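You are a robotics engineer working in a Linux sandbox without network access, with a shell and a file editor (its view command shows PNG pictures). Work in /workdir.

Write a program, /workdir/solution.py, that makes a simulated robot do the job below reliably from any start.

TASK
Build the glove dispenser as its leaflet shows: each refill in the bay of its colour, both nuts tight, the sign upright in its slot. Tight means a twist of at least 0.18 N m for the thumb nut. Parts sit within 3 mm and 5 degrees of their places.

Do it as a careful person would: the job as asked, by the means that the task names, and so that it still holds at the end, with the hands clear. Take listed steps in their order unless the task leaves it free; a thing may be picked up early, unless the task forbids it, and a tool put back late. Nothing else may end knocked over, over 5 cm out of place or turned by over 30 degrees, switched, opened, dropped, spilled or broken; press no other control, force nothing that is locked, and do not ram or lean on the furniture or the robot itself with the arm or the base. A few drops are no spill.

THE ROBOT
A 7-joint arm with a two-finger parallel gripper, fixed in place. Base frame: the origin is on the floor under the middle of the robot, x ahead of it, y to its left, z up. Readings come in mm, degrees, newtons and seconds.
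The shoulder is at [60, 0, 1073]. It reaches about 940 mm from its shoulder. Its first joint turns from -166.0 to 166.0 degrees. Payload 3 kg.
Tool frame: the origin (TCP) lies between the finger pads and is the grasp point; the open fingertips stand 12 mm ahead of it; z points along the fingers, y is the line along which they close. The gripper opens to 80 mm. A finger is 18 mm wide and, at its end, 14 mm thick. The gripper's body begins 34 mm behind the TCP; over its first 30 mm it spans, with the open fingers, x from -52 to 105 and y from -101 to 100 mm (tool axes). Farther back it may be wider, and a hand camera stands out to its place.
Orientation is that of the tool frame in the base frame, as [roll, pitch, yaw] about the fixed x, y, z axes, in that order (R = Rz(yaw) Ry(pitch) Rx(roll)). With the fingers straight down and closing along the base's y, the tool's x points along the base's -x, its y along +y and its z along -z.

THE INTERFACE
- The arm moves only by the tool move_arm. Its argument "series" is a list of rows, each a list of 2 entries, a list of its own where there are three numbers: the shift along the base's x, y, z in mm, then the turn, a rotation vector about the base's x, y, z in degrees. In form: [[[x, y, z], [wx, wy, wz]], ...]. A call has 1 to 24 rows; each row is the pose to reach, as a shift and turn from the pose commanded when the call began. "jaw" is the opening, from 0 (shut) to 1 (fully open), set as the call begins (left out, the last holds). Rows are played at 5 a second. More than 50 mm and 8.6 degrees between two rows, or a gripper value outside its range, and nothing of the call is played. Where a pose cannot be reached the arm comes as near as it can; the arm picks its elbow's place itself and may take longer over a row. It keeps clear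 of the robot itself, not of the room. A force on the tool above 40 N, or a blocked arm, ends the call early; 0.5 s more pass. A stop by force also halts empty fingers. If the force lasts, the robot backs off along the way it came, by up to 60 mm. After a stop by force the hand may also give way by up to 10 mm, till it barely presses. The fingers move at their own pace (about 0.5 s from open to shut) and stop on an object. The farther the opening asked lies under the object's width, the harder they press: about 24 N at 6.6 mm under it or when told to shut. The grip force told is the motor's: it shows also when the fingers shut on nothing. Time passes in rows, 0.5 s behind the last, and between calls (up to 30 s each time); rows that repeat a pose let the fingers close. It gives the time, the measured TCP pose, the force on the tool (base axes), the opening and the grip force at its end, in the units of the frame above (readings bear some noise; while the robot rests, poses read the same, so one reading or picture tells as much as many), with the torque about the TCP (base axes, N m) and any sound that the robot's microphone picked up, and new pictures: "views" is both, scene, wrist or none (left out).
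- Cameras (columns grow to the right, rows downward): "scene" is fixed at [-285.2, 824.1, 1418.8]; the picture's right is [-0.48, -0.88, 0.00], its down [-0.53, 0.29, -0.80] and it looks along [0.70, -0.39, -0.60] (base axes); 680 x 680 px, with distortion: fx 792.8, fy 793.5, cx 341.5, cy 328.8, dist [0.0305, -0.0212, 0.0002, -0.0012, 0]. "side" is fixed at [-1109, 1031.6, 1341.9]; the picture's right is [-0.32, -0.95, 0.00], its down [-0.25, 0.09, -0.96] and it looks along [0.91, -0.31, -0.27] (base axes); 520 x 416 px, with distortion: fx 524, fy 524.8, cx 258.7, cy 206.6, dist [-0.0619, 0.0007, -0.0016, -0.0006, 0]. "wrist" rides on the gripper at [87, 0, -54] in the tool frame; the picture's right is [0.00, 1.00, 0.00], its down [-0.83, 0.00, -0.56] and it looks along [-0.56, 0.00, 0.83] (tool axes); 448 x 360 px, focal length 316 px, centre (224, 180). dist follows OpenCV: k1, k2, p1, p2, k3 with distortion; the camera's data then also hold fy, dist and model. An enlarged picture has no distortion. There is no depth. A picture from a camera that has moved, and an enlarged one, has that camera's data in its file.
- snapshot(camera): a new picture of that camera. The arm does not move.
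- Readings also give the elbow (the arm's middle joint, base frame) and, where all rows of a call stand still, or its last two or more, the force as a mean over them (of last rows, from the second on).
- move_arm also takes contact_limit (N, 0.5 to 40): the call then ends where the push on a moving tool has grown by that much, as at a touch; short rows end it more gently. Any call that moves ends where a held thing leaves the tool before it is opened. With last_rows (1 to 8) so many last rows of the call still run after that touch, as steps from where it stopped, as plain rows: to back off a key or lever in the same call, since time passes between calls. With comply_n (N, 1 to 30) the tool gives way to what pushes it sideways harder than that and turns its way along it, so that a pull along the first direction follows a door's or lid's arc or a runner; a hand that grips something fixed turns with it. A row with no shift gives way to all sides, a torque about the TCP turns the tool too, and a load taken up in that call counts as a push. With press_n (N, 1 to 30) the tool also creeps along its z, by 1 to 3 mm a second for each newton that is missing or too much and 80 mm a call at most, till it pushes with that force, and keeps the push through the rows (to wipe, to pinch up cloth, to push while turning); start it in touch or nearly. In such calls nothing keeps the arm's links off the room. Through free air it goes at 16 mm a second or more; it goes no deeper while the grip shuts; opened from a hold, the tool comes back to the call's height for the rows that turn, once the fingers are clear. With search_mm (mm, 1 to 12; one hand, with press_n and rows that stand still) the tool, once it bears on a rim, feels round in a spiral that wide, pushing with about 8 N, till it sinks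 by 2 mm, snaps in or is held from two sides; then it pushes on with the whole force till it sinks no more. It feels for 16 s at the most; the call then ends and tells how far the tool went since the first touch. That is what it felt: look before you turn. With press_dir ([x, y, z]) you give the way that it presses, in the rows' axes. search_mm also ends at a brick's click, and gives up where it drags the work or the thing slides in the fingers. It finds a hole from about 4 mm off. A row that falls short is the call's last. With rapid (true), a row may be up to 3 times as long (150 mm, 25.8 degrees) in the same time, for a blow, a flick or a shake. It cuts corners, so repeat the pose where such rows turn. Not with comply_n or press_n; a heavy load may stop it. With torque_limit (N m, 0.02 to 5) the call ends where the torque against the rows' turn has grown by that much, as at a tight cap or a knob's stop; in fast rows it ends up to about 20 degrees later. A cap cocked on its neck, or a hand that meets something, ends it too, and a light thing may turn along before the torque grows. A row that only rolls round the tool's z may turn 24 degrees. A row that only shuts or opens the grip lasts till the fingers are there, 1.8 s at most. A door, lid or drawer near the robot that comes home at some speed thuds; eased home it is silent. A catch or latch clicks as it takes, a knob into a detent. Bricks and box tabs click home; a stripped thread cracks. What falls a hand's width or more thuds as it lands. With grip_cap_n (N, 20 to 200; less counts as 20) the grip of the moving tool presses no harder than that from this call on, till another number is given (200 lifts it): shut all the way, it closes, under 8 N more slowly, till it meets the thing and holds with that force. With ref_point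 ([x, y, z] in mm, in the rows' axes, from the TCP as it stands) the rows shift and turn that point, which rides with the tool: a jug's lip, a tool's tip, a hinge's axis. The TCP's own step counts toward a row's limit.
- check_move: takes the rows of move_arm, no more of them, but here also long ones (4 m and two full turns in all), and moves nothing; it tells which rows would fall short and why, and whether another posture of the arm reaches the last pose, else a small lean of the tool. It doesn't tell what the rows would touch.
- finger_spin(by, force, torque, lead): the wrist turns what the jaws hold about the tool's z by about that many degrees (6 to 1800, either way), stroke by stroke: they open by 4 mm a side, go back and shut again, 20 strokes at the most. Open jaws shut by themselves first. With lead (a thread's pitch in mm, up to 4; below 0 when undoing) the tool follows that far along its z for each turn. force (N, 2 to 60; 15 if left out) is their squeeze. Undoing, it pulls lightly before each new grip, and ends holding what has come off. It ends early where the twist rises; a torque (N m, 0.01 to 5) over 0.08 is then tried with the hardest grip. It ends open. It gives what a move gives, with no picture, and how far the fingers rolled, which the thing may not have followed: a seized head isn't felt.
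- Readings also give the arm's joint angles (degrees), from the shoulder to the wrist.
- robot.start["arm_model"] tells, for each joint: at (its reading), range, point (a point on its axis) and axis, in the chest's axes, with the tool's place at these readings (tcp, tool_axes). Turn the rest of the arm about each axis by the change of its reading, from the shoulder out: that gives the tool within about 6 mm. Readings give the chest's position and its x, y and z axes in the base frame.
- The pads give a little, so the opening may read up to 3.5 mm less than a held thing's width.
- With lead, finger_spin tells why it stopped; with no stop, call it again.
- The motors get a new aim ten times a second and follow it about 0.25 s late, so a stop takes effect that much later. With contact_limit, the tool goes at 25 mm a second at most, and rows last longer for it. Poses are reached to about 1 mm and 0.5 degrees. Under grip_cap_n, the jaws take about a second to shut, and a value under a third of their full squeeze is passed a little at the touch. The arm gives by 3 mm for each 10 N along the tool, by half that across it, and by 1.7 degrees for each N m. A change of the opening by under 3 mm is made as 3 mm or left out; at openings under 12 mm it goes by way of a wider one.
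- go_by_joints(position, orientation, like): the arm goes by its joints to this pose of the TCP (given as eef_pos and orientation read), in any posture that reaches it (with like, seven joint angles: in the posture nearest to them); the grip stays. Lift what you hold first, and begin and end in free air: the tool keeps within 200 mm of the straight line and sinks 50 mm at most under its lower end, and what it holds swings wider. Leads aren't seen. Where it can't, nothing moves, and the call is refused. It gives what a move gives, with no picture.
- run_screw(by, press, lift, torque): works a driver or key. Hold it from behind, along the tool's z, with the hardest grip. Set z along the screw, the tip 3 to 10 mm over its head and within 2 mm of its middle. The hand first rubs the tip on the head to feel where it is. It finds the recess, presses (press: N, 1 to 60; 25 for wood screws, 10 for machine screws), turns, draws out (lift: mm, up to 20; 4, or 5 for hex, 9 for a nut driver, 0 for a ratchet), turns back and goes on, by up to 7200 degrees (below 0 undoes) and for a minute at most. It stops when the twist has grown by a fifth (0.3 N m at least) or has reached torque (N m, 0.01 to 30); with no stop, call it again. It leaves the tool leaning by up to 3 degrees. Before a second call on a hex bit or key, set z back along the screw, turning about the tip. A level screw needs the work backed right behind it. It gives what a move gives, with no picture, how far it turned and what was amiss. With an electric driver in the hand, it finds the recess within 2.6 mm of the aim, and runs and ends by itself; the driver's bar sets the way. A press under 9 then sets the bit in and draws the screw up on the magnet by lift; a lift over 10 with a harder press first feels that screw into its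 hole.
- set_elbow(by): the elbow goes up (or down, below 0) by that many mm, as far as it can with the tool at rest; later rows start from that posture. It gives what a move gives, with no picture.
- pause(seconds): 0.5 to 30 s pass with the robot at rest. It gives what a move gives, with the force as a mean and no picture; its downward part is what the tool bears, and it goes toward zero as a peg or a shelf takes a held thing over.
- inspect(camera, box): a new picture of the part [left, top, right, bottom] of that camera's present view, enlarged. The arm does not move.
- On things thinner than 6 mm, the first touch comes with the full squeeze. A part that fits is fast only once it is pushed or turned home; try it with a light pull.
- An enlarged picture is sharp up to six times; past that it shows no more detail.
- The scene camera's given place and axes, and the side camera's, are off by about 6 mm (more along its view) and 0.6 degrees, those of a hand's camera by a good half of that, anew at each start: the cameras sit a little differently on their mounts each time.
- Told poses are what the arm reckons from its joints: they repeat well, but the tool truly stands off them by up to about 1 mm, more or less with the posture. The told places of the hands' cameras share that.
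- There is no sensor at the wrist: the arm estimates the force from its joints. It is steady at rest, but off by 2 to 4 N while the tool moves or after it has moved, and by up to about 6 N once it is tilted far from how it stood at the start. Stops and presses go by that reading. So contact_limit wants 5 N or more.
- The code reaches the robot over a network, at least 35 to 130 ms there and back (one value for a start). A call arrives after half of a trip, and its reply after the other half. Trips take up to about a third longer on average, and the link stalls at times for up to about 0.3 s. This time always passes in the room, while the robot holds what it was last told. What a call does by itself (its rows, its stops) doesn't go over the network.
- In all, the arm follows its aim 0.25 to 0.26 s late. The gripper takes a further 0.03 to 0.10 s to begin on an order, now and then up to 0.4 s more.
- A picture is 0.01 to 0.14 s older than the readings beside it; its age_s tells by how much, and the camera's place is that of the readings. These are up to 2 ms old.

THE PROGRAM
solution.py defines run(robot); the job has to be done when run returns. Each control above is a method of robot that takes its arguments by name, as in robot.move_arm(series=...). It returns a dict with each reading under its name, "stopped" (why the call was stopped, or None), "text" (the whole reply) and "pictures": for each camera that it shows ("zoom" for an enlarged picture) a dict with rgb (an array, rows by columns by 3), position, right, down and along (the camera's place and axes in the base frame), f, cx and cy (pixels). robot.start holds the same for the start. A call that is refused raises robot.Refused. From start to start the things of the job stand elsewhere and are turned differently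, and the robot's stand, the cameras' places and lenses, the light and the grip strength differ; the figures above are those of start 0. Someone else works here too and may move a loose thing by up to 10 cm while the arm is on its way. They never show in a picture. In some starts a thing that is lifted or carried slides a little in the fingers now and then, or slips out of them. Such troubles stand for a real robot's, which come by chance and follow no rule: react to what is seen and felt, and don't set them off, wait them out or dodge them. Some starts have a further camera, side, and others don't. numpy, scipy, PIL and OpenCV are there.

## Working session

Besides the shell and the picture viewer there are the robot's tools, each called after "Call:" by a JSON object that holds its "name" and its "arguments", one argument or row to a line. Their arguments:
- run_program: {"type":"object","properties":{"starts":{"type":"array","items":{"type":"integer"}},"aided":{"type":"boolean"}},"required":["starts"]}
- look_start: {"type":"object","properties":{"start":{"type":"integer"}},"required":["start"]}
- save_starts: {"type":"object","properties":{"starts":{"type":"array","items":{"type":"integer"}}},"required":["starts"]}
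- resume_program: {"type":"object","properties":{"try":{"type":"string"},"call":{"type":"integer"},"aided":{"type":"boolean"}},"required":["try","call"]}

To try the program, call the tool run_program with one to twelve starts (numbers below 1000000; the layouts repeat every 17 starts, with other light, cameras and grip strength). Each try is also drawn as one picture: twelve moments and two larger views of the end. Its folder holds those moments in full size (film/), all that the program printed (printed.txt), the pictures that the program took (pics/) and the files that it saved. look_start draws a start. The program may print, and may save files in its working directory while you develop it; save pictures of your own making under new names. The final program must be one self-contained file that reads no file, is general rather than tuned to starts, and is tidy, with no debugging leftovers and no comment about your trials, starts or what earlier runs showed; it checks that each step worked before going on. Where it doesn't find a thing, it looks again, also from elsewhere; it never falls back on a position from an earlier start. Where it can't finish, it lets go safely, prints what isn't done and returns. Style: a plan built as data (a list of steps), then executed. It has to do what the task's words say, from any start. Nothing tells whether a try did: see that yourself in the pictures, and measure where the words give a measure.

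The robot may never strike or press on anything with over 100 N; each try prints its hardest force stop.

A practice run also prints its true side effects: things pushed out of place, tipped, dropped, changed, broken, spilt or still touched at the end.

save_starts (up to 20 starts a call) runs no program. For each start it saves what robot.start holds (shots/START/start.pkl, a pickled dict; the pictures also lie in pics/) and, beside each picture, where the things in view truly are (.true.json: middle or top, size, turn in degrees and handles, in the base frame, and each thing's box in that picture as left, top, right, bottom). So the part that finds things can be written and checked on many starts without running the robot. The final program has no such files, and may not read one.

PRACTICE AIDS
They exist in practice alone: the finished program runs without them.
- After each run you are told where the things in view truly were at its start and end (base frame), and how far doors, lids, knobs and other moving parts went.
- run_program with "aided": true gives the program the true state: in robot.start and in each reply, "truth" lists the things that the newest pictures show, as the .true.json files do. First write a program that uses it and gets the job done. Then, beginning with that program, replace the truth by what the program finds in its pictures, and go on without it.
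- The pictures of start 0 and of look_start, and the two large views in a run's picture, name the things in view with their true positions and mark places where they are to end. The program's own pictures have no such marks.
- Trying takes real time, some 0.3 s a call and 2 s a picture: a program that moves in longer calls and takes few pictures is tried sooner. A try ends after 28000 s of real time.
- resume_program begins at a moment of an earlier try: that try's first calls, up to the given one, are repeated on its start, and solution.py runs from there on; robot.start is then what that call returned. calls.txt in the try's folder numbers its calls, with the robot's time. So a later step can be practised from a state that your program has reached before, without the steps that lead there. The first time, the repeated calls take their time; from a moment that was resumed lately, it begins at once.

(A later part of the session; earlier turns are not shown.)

```bash
cd /workdir && sed -n 490,752p runs/052_start167/printed.txt | cut -c1-235 | sed 's/ q\[[^]]*\]//' | grep -v "^ *TEXT" | sed -n '85,265p'
```

```text
  #443 t635 move_a 2 [[0.0, 0.0, 0.0], [0.0, 0.0, 0.0]] {'jaw': 0.47} -> [362.3, 632.7, 832.5] F[-0.3, 0.3, -0.4] g37.4/0.1 
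  #444 t639 move_a 17 [[-0.0, 0.0, 0.0], [0.0, -0.0, 128.9]]  -> [362.4, 632.8, 832.3] F[-0.2, 0.4, -0.8] g37.4/0.0 
> follow_nut thumb nut
  #445 t640 pause   {'seconds': 0.5} -> [362.4, 632.8, 832.3] F[-0.1, 0.4, -0.8] g37.4/0.1 
 FIT74 see_loose x1 sup 0.93 col 1.00 seen 1.00 moved [ 0.33 -0.08  0.01 -0.04 -0.01  0.  ] at [364.2 633.  823.1] yaw 81.16 pics [446, 447]
  #448 t641 move_a 2 [[0.0, 0.0, 0.3], [0.1, -0.0, 0.0]]  -> [362.4, 632.8, 832.3] F[-0.1, 0.4, -0.8] g37.4/0.1 
 HEIGHT follow_nut 0.4271795474978717
> stands_fast
  #449 t642 move_a 2 [[0.0, 0.0, 0.0], [0.0, 0.0, 0.0]] {'jaw': 0.0} -> [362.2, 633.0, 832.4] F[-0.1, 2.7, -0.3] g24.8/31.8 
  #450 t644 move_a 9 [[0.0, 0.0, 0.0], [-0.0, 0.0, -55.0]]  -> [362.6, 633.1, 832.3] F[0.9, 2.2, -1.3] g24.5/31.8 
  #451 t646 move_a 2 [[0.0, 0.0, 0.0], [-0.0, -0.0, -7.0]]  -> [362.8, 632.8, 832.2] F[-0.7, -0.7, 0.2] g24.5/32.2 
  #452 t646 move_a 2 [[0.0, 0.0, 0.0], [-0.0, 0.0, -7.0]]  -> [362.7, 632.9, 832.2] F[1.5, 0.8, -0.7] g24.8/32.3 
  #453 t648 move_a 2 [[0.0, 0.0, 0.0], [-0.0, -0.0, -7.0]]  -> [362.7, 632.9, 832.3] F[-0.8, 0.4, -0.9] g25.2/32.5 
  #454 t648 move_a 2 [[0.0, 0.0, 0.0], [-0.0, 0.0, -7.0]]  -> [362.7, 632.8, 832.2] F[-1.4, -1.1, -0.9] g24.8/32.1 
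  #455 t649 move_a 2 [[0.0, 0.0, 0.0], [0.0, 0.0, -7.0]]  -> [362.7, 633.0, 832.2] F[1.5, -0.6, 0.3] g24.5/31.5 
  #456 t651 move_a 2 [[0.0, 0.0, 0.0], [0.0, 0.0, -7.0]]  -> [362.7, 632.9, 832.3] F[-0.8, -0.4, 0.0] g24.8/32.4 
  #457 t652 move_a 2 [[0.0, 0.0, 0.0], [-0.0, -0.0, -7.0]]  -> [362.7, 633.0, 832.4] F[0.6, -0.1, 0.3] g25.2/32.3 
  #458 t654 move_a 2 [[0.0, 0.0, 0.0], [0.0, 0.0, 0.0]] {'jaw': 0.47} -> [362.7, 632.9, 832.2] F[0.7, 0.8, -0.9] g38.1/0.0 
 HEIGHT stands_fast True
  #459 t656 move_a 5 [[0.0, 0.0, 40.0], [0.0, 0.0, 0.0]]  -> [362.1, 632.8, 872.1] F[1.1, -1.2, -2.2] g38.1/0.1 
> check_seat thumb nut
  #460 t656 move_a 2 [[0.0, 0.0, 21.6], [0.0, 0.0, 0.0]]  -> [362.0, 632.7, 894.2] F[0.5, -0.9, 0.0] g38.1/0.0 
  #461 t658 move_a 4 [[-7.8, -25.6, 86.3], [-7.9, 3.2, -0.0]] {'jaw': 1.0} -> [354.5, 607.2, 980.8] F[0.1, -0.1, -2.1] g80.1/0.0 
  #462 t659 pause   {'seconds': 0.5} -> [354.5, 607.3, 980.6] F[0.1, -0.1, -2.2] g80.1/0.0 
 FIT75 refit_base x1 sup 0.90 col 1.00 seen 0.30 moved [-0.28 -0.32 -0.39 -0.01  0.01  0.37] at [422.25 530.39 732.15] yaw -38.48 pics [463]
  #464 t662 move_a 11 [[-17.7, 27.4, -0.1], [0.0, -0.0, -70.0]] {'jaw': 1.0} -> [336.7, 634.2, 980.1] F[0.7, -0.6, -0.2] g80.1/0.0 
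  #465 t663 pause   {'seconds': 0.5} -> [336.8, 634.2, 980.3] F[0.8, -0.6, -0.2] g80.1/0.1 
 FIT76 refit_base x1 sup 0.89 col 0.86 seen 0.44 moved [-0.01 -0.19  0.25 -0.    0.03 -0.08] at [422.12 530.25 732.41] yaw -38.55 pics [466]
 FIT77 pose_at_seat x1 sup 0.80 col 1.00 seen 1.00 moved [-0.06 -0.01  0.24  0.3  -0.09 -0.  ] at [364.14 632.84 822.83] yaw -38.56 pics [463, 466]
 SEAT thumb nut [-0.06 -0.01  0.24  0.3  -0.09 -0.  ]
> fit right thumb nut
> survey
 PARTS [('sign', [686.0, 342.0, 791.8]), ('thumb nut', [604.5, 246.2, 732.8])]
 GRASP thumb nut cost 1.03 gap 44.0 grip [-0.   0.  11.5] pitch 12 posture [226.22  27.94] [135.73  69.17]
> surround thumb nut
 GRASP thumb nut cost 1.03 gap 44.0 grip [-0.   0.  11.5] pitch 12 posture [226.22  27.94] [135.73  69.17]
  #467 t668 move_a 13 [[267.7, -388.0, -86.3], [-0.3, -20.2, 1.9]] {'jaw': 1.0} -> [604.4, 246.4, 894.0] F[-0.3, -0.5, 0.0] g80.1/0.1 
  #468 t672 move_a 4 [[0.1, -0.2, -89.7], [-0.1, -0.2, 0.1]] {'jaw': 1.0, 'contact_limit': 12} -> [604.5, 246.3, 804.5] F[-0.1, 0.4, 0.5] g80.1/0.0 
  #469 t673 pause   {'seconds': 0.5} -> [604.5, 246.3, 804.7] F[0.0, 0.4, 0.6] g80.1/0.0 
 FIT78 see_loose x1 sup 0.96 col 1.00 seen 1.00 moved [-0.05  0.58 -0.25 -0.    0.1   0.  ] at [604.44 246.79 732.56] yaw 0.00 pics [470, 471]
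 GRASP thumb nut cost 1.02 gap 44.0 grip [-0.   0.  11.5] pitch 12 posture [225.95  28.  ] [135.73  69.17]
  #472 t676 move_a 3 [[-0.1, 0.5, -42.6], [0.0, 0.2, 0.1]] {'jaw': 0.55, 'contact_limit': 12} -> [604.3, 246.8, 761.6] F[-0.7, -1.5, 0.6] g44.1/0.0 
  #473 t677 pause   {'seconds': 0.5} -> [604.3, 246.7, 761.7] F[-0.7, -1.5, 0.6] g44.1/0.1 
 FIT79 see_loose x1 sup 0.93 col 1.00 seen 1.00 moved [ 0.19 -0.28 -0.27 -0.16 -0.23 -0.  ] at [604.63 246.5  732.28] yaw 0.00 pics [474, 475]
  #476 t679 move_a 4 [[-0.0, -0.0, -17.9], [0.0, 0.0, 0.0]] {'contact_limit': 7} -> [604.6, 246.8, 744.0] F[-0.3, -0.3, 1.8] g44.1/0.1 
> take thumb nut
  #477 t680 move_a 2 [[0.0, 0.0, 0.0], [0.0, 0.0, 0.0]] {'jaw': 0.0} -> [604.2, 246.9, 743.7] F[0.0, -0.2, 0.3] g24.8/31.6 
  #478 t682 move_a 5 [[0.0, 0.0, 25.0], [0.0, 0.0, 0.0]]  -> [603.9, 246.8, 768.6] F[0.1, -1.2, -0.5] g24.8/31.8 
> line_up
  #479 t684 move_a 6 [[0.0, 0.0, 132.0], [0.0, 0.0, 0.0]]  -> [604.3, 246.7, 900.8] F[0.3, -1.2, 0.2] g24.8/31.9 
  #480 t686 move_a 7 [[-20.8, 234.0, 3.7], [-0.1, -0.1, -18.5]]  -> [583.3, 480.9, 904.9] F[0.0, -1.0, -0.6] g24.8/31.7 
  #481 t687 pause   {'seconds': 0.5} -> [583.2, 480.9, 904.6] F[-0.1, -0.9, -0.6] g24.8/32.0 
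  #482 t688 pause   {'seconds': 0.5} -> [583.2, 480.9, 904.7] F[-0.1, -0.9, -0.7] g24.8/31.9 
 FIT80 see_load x1 sup 0.86 col 1.00 seen 0.86 moved [ 0.24  0.08 -0.12  0.07  0.   -0.  ] at [583.67 481.   893.16] yaw 71.60 pics [483, 485]
 FIT81 refit_base x1 sup 0.89 col 0.50 seen 0.03 moved [-0.52 -1.19  0.33 -0.01 -0.01  0.02] at [420.98 529.65 732.74] yaw -38.53 pics [483, 484]
  #486 t690 move_a 3 [[6.8, -3.5, -43.7], [-0.1, 0.1, -0.1]]  -> [590.7, 477.0, 860.9] F[0.0, -0.5, 1.0] g24.8/32.0 
  #487 t691 pause   {'seconds': 0.5} -> [590.6, 477.1, 861.0] F[0.1, -0.4, 1.0] g24.8/32.4 
 FIT82 see_load x1 sup 0.89 col 1.00 seen 0.85 moved [-0.2  -0.18 -0.08 -0.03  0.05 -0.01] at [591.14 476.94 849.38] yaw 71.57 pics [488, 490]
 FIT83 refit_base x1 sup 0.94 col 0.50 seen 0.04 moved [-0.15 -0.23  0.71 -0.02  0.    0.05] at [420.71 529.57 733.45] yaw -38.49 pics [488, 489]
 FIT84 refine_base x1 sup 0.90 col 0.50 seen 0.03 moved [ 0.09  0.08 -0.03 -0.    0.    0.  ] at [420.84 529.57 733.43] yaw -38.49 pics [489]
> insert
  #491 t693 move_a 6 [[-57.7, 19.5, -2.3], [0.0, 0.0, -0.1]]  -> [532.8, 496.7, 858.5] F[-0.4, -0.1, 0.1] g24.8/31.9 
  #492 t694 move_a 2 [[-0.0, -0.0, -4.8], [0.0, 0.0, 0.0]]  -> [533.0, 496.5, 853.5] F[-0.4, -0.8, 1.2] g24.8/31.8 
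  #493 t696 move_a 5 [[-0.0, -0.0, -9.0], [0.0, 0.0, 0.0]] {'contact_limit': 10} -> [533.1, 496.6, 844.9] F[0.2, -0.2, 0.5] g24.8/31.6 
 OFF [ 0.02 -0.2   2.95 -0.06  0.11  0.03]
 OFF [ 0.02 -0.2   2.95 -0.06  0.11  0.03]
  #494 t697 move_a 4 [[-0.0, -0.0, -6.0], [0.0, 0.0, 0.0]] {'contact_limit': 10} -> [533.4, 496.1, 840.6] F[0.9, -3.2, 4.5] g24.8/32.5 
  #495 t698 pause   {'seconds': 0.5} -> [533.4, 496.1, 840.6] F[0.8, -3.2, 4.6] g24.8/31.9 
 OFF [-0.35 -0.63 -1.35 -0.05  0.11 -0.07]
> let_go
  #496 t700 move_a 2 [[0.0, 0.0, 0.0], [0.0, 0.0, 0.0]] {'jaw': 0.3} -> [533.5, 496.1, 840.6] F[0.2, 0.0, 0.6] g24.8/20.2 
  #497 t701 move_a 2 [[0.0, 0.0, 0.0], [0.0, 0.0, 0.0]] {'jaw': 0.47} -> [533.5, 496.1, 840.6] F[0.0, 0.0, 0.4] g38.1/0.0 
> tighten right thumb nut
  #498 t702 move_a 2 [[0.0, 0.0, 0.0], [0.0, 0.0, 0.0]] {'jaw': 0.47} -> [533.4, 496.1, 840.6] F[-0.1, 0.0, 0.4] g38.1/0.0 
  #499 t707 move_a 23 [[0.0, 0.0, 0.0], [0.0, -0.0, 177.6]]  -> [532.9, 496.6, 839.0] F[0.0, -0.3, -0.5] g38.1/0.1 
> follow_nut thumb nut
  #500 t708 pause   {'seconds': 0.5} -> [532.9, 496.6, 839.1] F[0.0, -0.3, -0.5] g38.1/0.1 
 FIT85 see_loose x1 sup 0.90 col 0.97 seen 1.00 moved [-0.05 -0.59 -1.32 -0.19 -0.17 -0.  ] at [533.99 496.21 829.01] yaw 71.51 pics [501, 502]
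  #503 t709 move_a 3 [[0.0, 0.0, -0.6], [-4.5, -11.2, -0.0]]  -> [532.9, 496.6, 838.9] F[1.0, 0.4, -1.8] g38.1/0.0 
  #504 t710 move_a 2 [[0.0, 0.0, 0.0], [-0.1, 0.0, -0.1]]  -> [532.8, 496.7, 837.9] F[-0.5, -0.3, -1.1] g38.1/0.1 
  #505 t711 move_a 2 [[0.0, 0.0, 0.0], [-0.1, -0.0, -0.1]]  -> [533.1, 496.6, 838.2] F[0.6, -1.1, -0.5] g38.1/0.0 
 HEIGHT follow_nut 4.878675852111769
> run_down thumb nut
  #506 t713 move_a 3 [[0.0, 0.0, 0.0], [-0.0, 0.0, 9.5]]  -> [533.3, 496.3, 838.3] F[-0.2, 0.4, -0.4] g38.1/0.0 
  #507 t714 move_a 2 [[0.0, 0.0, 0.0], [0.0, 0.0, 0.0]] {'jaw': 0.0} -> [533.5, 496.9, 838.6] F[2.8, 1.5, -0.3] g24.5/32.2 
  #508 t720 move_a 23 [[-0.0, -0.0, -0.5], [-0.0, -0.0, -180.0]] {'torque_limit': 0.27} -> [532.4, 497.3, 837.9] F[-2.0, -0.9, 0.5] g24.5/31.6 
  #509 t722 move_a 2 [[0.0, 0.0, 0.0], [0.0, 0.0, 0.0]] {'jaw': 0.47} -> [532.7, 497.1, 837.9] F[0.0, 0.2, 0.1] g37.4/0.1 
  #510 t726 move_a 21 [[0.0, 0.0, 0.0], [0.0, -0.0, 163.8]]  -> [533.2, 497.1, 837.7] F[0.3, -0.4, 0.5] g37.4/0.1 
  #511 t728 move_a 2 [[0.0, 0.0, 0.0], [0.0, 0.0, 0.0]] {'jaw': 0.0} -> [533.1, 497.1, 837.7] F[0.5, -0.4, 0.3] g25.2/32.1 
  #512 t733 move_a 23 [[-0.0, -0.0, -0.5], [-0.0, -0.0, -180.0]] {'torque_limit': 0.27} -> [533.0, 497.0, 837.0] F[-0.3, 0.2, 0.5] g25.2/32.0 
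  #513 t734 move_a 2 [[0.0, 0.0, 0.0], [0.0, 0.0, 0.0]] {'jaw': 0.47} -> [533.0, 497.0, 837.0] F[-0.1, 0.1, 0.5] g38.1/0.1 
  #514 t739 move_a 23 [[0.0, 0.0, 0.0], [-0.0, 0.0, 178.8]]  -> [532.7, 496.6, 837.5] F[-0.8, 0.0, -0.4] g38.1/0.1 
  #515 t740 move_a 2 [[0.0, 0.0, 0.0], [0.0, 0.0, 0.0]] {'jaw': 0.0} -> [532.8, 496.7, 837.6] F[-0.1, 0.5, -0.5] g25.2/31.7 
  #516 t745 move_a 23 [[-0.0, -0.0, -0.5], [-0.0, -0.0, -180.0]] {'torque_limit': 0.27} -> [533.0, 496.5, 837.1] F[0.8, -0.3, 0.0] g25.2/31.9 
  #517 t746 move_a 2 [[0.0, 0.0, 0.0], [0.0, 0.0, 0.0]] {'jaw': 0.47} -> [533.0, 496.5, 837.1] F[0.5, -0.1, 0.0] g38.1/0.0 
  #518 t752 move_a 23 [[0.0, -0.0, 0.0], [0.0, -0.0, 180.3]]  -> [532.8, 497.0, 836.3] F[-1.2, -0.3, -0.1] g38.1/0.1 
  #519 t753 move_a 2 [[0.0, 0.0, 0.0], [0.0, 0.0, 0.0]] {'jaw': 0.0} -> [532.8, 496.8, 836.3] F[-1.1, -0.8, -0.2] g25.2/31.7 
  #520 t758 move_a 23 [[-0.0, -0.0, -0.5], [-0.0, -0.0, -180.0]] {'torque_limit': 0.27} -> [533.1, 496.6, 835.8] F[-0.5, 0.8, -0.1] g25.2/31.5 
  #521 t759 move_a 2 [[0.0, 0.0, 0.0], [0.0, 0.0, 0.0]] {'jaw': 0.47} -> [533.1, 496.6, 835.8] F[-0.2, 0.6, -0.1] g38.1/0.0 
  #522 t764 move_a 23 [[-0.0, 0.0, 0.0], [0.0, 0.0, 179.2]]  -> [533.0, 496.9, 836.4] F[0.3, -0.1, -1.8] g38.1/0.0 
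  #523 t765 move_a 2 [[0.0, 0.0, 0.0], [0.0, 0.0, 0.0]] {'jaw': 0.0} -> [533.0, 496.8, 836.4] F[0.2, -1.2, -1.8] g25.2/32.6 
  #524 t768 move_a 23 [[-0.0, -0.0, -0.5], [-0.0, -0.0, -180.0]] {'torque_limit': 0.27} -> [533.0, 496.8, 836.3] F[0.8, 0.4, -0.2] g25.2/32.1 stopped in row 8: the torque grew by the amount asked; the co
  #525 t769 move_a 2 [[0.0, 0.0, 0.0], [0.0, 0.0, 0.0]] {'jaw': 0.47} -> [533.0, 496.8, 836.3] F[0.8, 0.3, -0.1] g38.1/0.1 
  #526 t771 move_a 9 [[0.0, 0.0, 0.0], [-0.0, 0.0, 65.0]]  -> [533.5, 496.4, 836.2] F[-0.3, -0.3, -1.1] g38.1/0.0 
> follow_nut thumb nut
  #527 t772 pause   {'seconds': 0.5} -> [533.4, 496.3, 836.1] F[-0.3, -0.3, -1.2] g38.1/0.0 
 FIT86 see_loose x1 sup 0.97 col 1.00 seen 1.00 moved [ 0.18 -0.5  -0.26 -0.2  -0.06  0.  ] at [534.52 496.22 826.85] yaw 71.52 pics [528, 529]
  #530 t773 move_a 2 [[0.0, 0.0, 0.3], [0.5, 0.3, -0.0]]  -> [533.1, 496.8, 836.4] F[0.0, -0.1, -0.2] g38.1/0.0 
  #531 t774 move_a 2 [[0.2, -0.3, -0.0], [0.0, 0.0, 0.0]]  -> [533.2, 496.8, 836.4] F[0.0, -0.2, -0.2] g38.1/0.0 
  #532 t775 move_a 2 [[0.1, -0.3, -0.0], [0.0, 0.0, 0.0]]  -> [533.0, 495.9, 836.5] F[0.4, 0.0, 0.2] g38.1/0.0 
  #533 t776 move_a 2 [[0.2, 0.2, -0.0], [0.0, 0.0, 0.0]]  -> [533.0, 496.0, 836.4] F[0.4, 0.0, 0.2] g38.1/0.1 
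  #534 t777 move_a 2 [[0.2, 0.2, -0.0], [0.0, 0.0, 0.0]]  -> [533.8, 496.7, 836.8] F[-0.7, -0.3, -0.9] g38.1/0.0 
  #535 t778 move_a 2 [[-0.2, -0.2, -0.0], [0.0, 0.0, 0.0]]  -> [533.8, 496.7, 836.8] F[-0.7, -0.3, -0.8] g38.1/0.1 
  #536 t779 move_a 2 [[-0.2, -0.2, -0.0], [0.0, 0.0, 0.0]]  -> [533.8, 496.7, 836.8] F[-0.7, -0.3, -0.8] g38.1/0.0 
 HEIGHT follow_nut 2.7185754674139844
> run_down thumb nut
  #537 t780 move_a 2 [[0.0, 0.0, 0.0], [0.0, 0.0, 5.1]]  -> [533.5, 496.5, 836.8] F[-1.1, -0.9, -0.6] g38.1/0.1 
  #538 t781 move_a 2 [[0.0, 0.0, 0.0], [0.0, 0.0, 0.0]] {'jaw': 0.0} -> [533.4, 496.4, 836.6] F[-1.2, -1.3, -0.1] g24.8/31.9 
  #539 t783 move_a 23 [[-0.0, -0.0, -0.5], [-0.0, -0.0, -180.0]] {'torque_limit': 0.27} -> [533.4, 496.0, 836.5] F[-0.1, 0.1, 0.5] g24.8/31.9 stopped in row 5: the torque grew by the amount asked; the co
  #540 t784 move_a 2 [[0.0, 0.0, 0.0], [0.0, 0.0, 0.0]] {'jaw': 0.47} -> [533.4, 495.9, 836.5] F[0.3, 0.0, 0.5] g37.8/0.0 
  #541 t786 move_a 5 [[0.0, 0.0, 0.0], [-0.0, 0.0, 29.9]]  -> [533.6, 496.0, 836.8] F[0.2, 0.6, -0.5] g37.8/0.0 
> follow_nut thumb nut
  #542 t787 pause   {'seconds': 0.5} -> [533.6, 496.1, 836.8] F[0.2, 0.6, -0.5] g37.8/0.0 
 FIT87 see_loose x1 sup 0.96 col 1.00 seen 1.00 moved [-0.3   0.44  0.03  0.25 -0.13 -0.  ] at [534.01 496.08 826.58] yaw 71.52 pics [543, 544]
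  #545 t788 move_a 2 [[0.0, 0.0, -0.7], [0.1, -0.1, 0.0]]  -> [533.4, 496.0, 835.7] F[0.4, 0.1, -0.1] g37.8/0.1 
 HEIGHT follow_nut 2.448579464558975
> run_down thumb nut
  #546 t789 move_a 2 [[0.0, 0.0, 0.0], [0.0, 0.0, 0.0]] {'jaw': 0.0} -> [533.5, 496.0, 835.8] F[0.5, 0.5, 0.0] g24.8/32.4 
  #547 t794 move_a 23 [[-0.0, -0.0, -0.5], [-0.0, -0.0, -180.0]] {'torque_limit': 0.27} -> [532.6, 496.5, 835.4] F[-2.8, -0.9, 0.5] g24.8/32.5 
  #548 t796 move_a 2 [[0.0, 0.0, 0.0], [0.0, 0.0, 0.0]] {'jaw': 0.47} -> [533.7, 496.3, 835.3] F[0.0, 0.5, -0.3] g37.8/0.2 
  #549 t801 move_a 22 [[0.0, 0.0, 0.0], [0.0, -0.0, 165.3]]  -> [533.5, 496.1, 835.1] F[0.1, -1.1, 0.5] g37.8/0.0 
  #550 t802 move_a 2 [[0.0, 0.0, 0.0], [0.0, 0.0, 0.0]] {'jaw': 0.0} -> [533.5, 496.0, 835.8] F[0.4, -1.6, 0.6] g24.8/31.2 
  #551 t807 move_a 23 [[-0.0, -0.0, -0.5], [-0.0, -0.0, -180.0]] {'torque_limit': 0.27} -> [532.7, 496.6, 835.1] F[-3.3, -1.3, -0.5] g24.8/31.9 
  #552 t808 move_a 2 [[0.0, 0.0, 0.0], [0.0, 0.0, 0.0]] {'jaw': 0.47} -> [533.6, 496.4, 834.7] F[0.3, 1.2, -0.2] g37.8/0.0 
  #553 t814 move_a 23 [[0.0, -0.0, 0.0], [-0.0, -0.0, 178.8]]  -> [533.5, 496.5, 834.9] F[0.6, 0.3, -1.1] g37.8/0.0 
  #554 t815 move_a 2 [[0.0, 0.0, 0.0], [0.0, 0.0, 0.0]] {'jaw': 0.0} -> [533.6, 496.4, 835.0] F[0.7, 0.2, -1.2] g24.8/31.9 
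  #555 t822 move_a 23 [[-0.0, -0.0, -0.5], [-0.0, -0.0, -180.0]] {'torque_limit': 0.27} -> [532.6, 496.7, 834.5] F[-2.7, -1.2, -0.2] g24.8/31.6 
  #556 t823 move_a 2 [[0.0, 0.0, 0.0], [0.0, 0.0, 0.0]] {'jaw': 0.47} -> [533.7, 495.6, 834.8] F[-0.1, -0.2, -1.1] g37.8/0.1 
  #557 t828 move_a 23 [[-0.0, 0.0, 0.0], [0.0, 0.0, 179.7]]  -> [533.8, 496.1, 834.8] F[0.0, -0.3, -0.6] g37.8/0.1 
  #558 t830 move_a 2 [[0.0, 0.0, 0.0], [0.0, 0.0, 0.0]] {'jaw': 0.0} -> [533.7, 496.1, 834.9] F[0.1, -0.3, -0.4] g24.8/32.2 
  #559 t835 move_a 23 [[-0.0, -0.0, -0.5], [-0.0, -0.0, -180.0]] {'torque_limit': 0.27} -> [532.3, 496.2, 834.5] F[0.4, 0.2, -0.1] g24.8/31.3 stopped in row 17: the torque grew by the amount asked; the co
  #560 t836 move_a 2 [[0.0, 0.0, 0.0], [0.0, 0.0, 0.0]] {'jaw': 0.47} -> [532.3, 496.2, 834.6] F[0.4, 0.1, -0.1] g37.8/0.0 
  #561 t840 move_a 18 [[0.0, -0.0, 0.0], [0.0, -0.0, 133.1]]  -> [532.1, 496.5, 834.3] F[0.0, 0.0, -0.8] g37.8/0.1 
> follow_nut thumb nut
  #562 t842 pause   {'seconds': 0.5} -> [532.2, 496.5, 834.4] F[0.1, 0.0, -0.8] g37.8/0.1 
 FIT88 see_loose x1 sup 0.97 col 1.00 seen 1.00 moved [ 0.11  0.1  -0.91  0.04  0.02 -0.  ] at [533.96 496.21 824.58] yaw 71.52 pics [563, 564]
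  #565 t843 move_a 2 [[0.0, 0.0, -0.3], [0.3, -0.0, -0.0]]  -> [532.4, 496.2, 834.4] F[0.8, 0.2, 0.5] g37.8/0.2 
 HEIGHT follow_nut 0.44273333022510997
> stands_fast
  #566 t844 move_a 2 [[0.0, 0.0, 0.0], [0.0, 0.0, 0.0]] {'jaw': 0.0} -> [532.5, 496.1, 834.3] F[1.0, 0.3, 0.4] g24.8/32.1 
  #567 t846 move_a 9 [[0.0, 0.0, 0.0], [-0.0, -0.0, -55.0]]  -> [532.7, 496.2, 834.2] F[-0.5, -0.8, -0.9] g25.2/32.3 
  #568 t847 move_a 2 [[0.0, 0.0, 0.0], [0.0, 0.0, -7.0]]  -> [532.7, 496.2, 834.2] F[-0.7, -0.5, 0.8] g25.2/32.4 
  #569 t848 move_a 2 [[0.0, 0.0, 0.0], [-0.0, 0.0, -7.0]]  -> [532.8, 496.2, 834.1] F[-0.2, -0.1, -0.4] g24.8/32.1 
  #570 t849 move_a 2 [[0.0, 0.0, 0.0], [-0.0, 0.0, -7.0]]  -> [532.8, 496.2, 834.1] F[0.5, 0.1, -0.2] g24.8/31.8 
  #571 t850 move_a 2 [[0.0, 0.0, 0.0], [0.0, 0.0, -7.0]]  -> [532.8, 496.2, 834.1] F[0.0, 0.1, 0.2] g24.8/32.0 
  #572 t851 move_a 2 [[0.0, 0.0, 0.0], [-0.0, -0.0, -7.0]]  -> [533.2, 496.1, 834.0] F[0.2, -0.3, -0.7] g24.8/32.0 
  #573 t852 move_a 2 [[0.0, 0.0, 0.0], [-0.0, 0.0, -7.0]]  -> [533.2, 496.1, 834.0] F[2.8, 1.2, 0.4] g24.8/32.6 
  #574 t853 move_a 2 [[0.0, 0.0, 0.0], [0.0, -0.0, -7.0]]  -> [533.2, 496.1, 834.0] F[2.5, 0.4, -0.6] g25.2/31.8 
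  #575 t854 move_a 2 [[0.0, 0.0, 0.0], [0.0, 0.0, 0.0]] {'jaw': 0.47} -> [532.0, 496.2, 833.9] F[1.1, -0.4, -0.6] g38.1/0.0 
 HEIGHT stands_fast True
  #576 t856 move_a 5 [[0.0, 0.0, 40.0], [0.0, 0.0, 0.0]]  -> [532.9, 495.9, 874.0] F[0.6, 0.4, -1.3] g38.1/0.0 
> check_seat thumb nut
  #577 t856 move_a 2 [[0.0, 0.0, 20.6], [0.0, 0.0, 0.0]]  -> [532.9, 495.6, 895.2] F[0.8, 0.2, -0.8] g38.1/0.1 
  #578 t858 move_a 4 [[-17.7, -20.9, 86.7], [-6.5, 5.3, 0.0]] {'jaw': 1.0} -> [514.6, 475.1, 982.1] F[0.6, 0.7, -1.1] g79.4/0.0 
  #579 t859 pause   {'seconds': 0.5} -> [514.9, 475.1, 981.3] F[0.9, 0.7, -0.7] g79.4/0.2 
  #580 t860 pause   {'seconds': 0.5} -> [514.9, 475.1, 981.4] F[0.9, 0.7, -0.7] g79.4/0.1 
 FIT89 refit_base x1 sup 0.87 col 0.93 seen 0.35 moved [ 1.14  0.48 -0.59  0.01 -0.02 -0.22] at [422.03 529.24 732.84] yaw -38.71 pics [581]
  #582 t863 move_a 11 [[-8.1, 31.1, 0.5], [-0.0, 0.2, -70.0]] {'jaw': 1.0} -> [506.8, 506.5, 981.4] F[0.7, -0.5, -0.2] g79.4/0.1 
  #583 t864 pause   {'seconds': 0.5} -> [507.0, 506.4, 981.4] F[0.7, -0.4, -0.3] g79.4/0.1 
 FIT90 refit_base x1 sup 0.87 col 0.67 seen 0.31 moved [-0.13  0.45 -0.13  0.02 -0.   -0.11] at [422.21 529.67 732.7 ] yaw -38.81 pics [584]
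 FIT91 pose_at_seat x1 sup 0.81 col 1.00 seen 1.00 moved [-0.06 -0.2   1.1   0.28 -0.27 -0.  ] at [534.41 495.77 824.58] yaw -38.81 pics [581, 584]
 SEAT thumb nut [-0.06 -0.2   1.1   0.28 -0.27 -0.  ]
> fit sign
```

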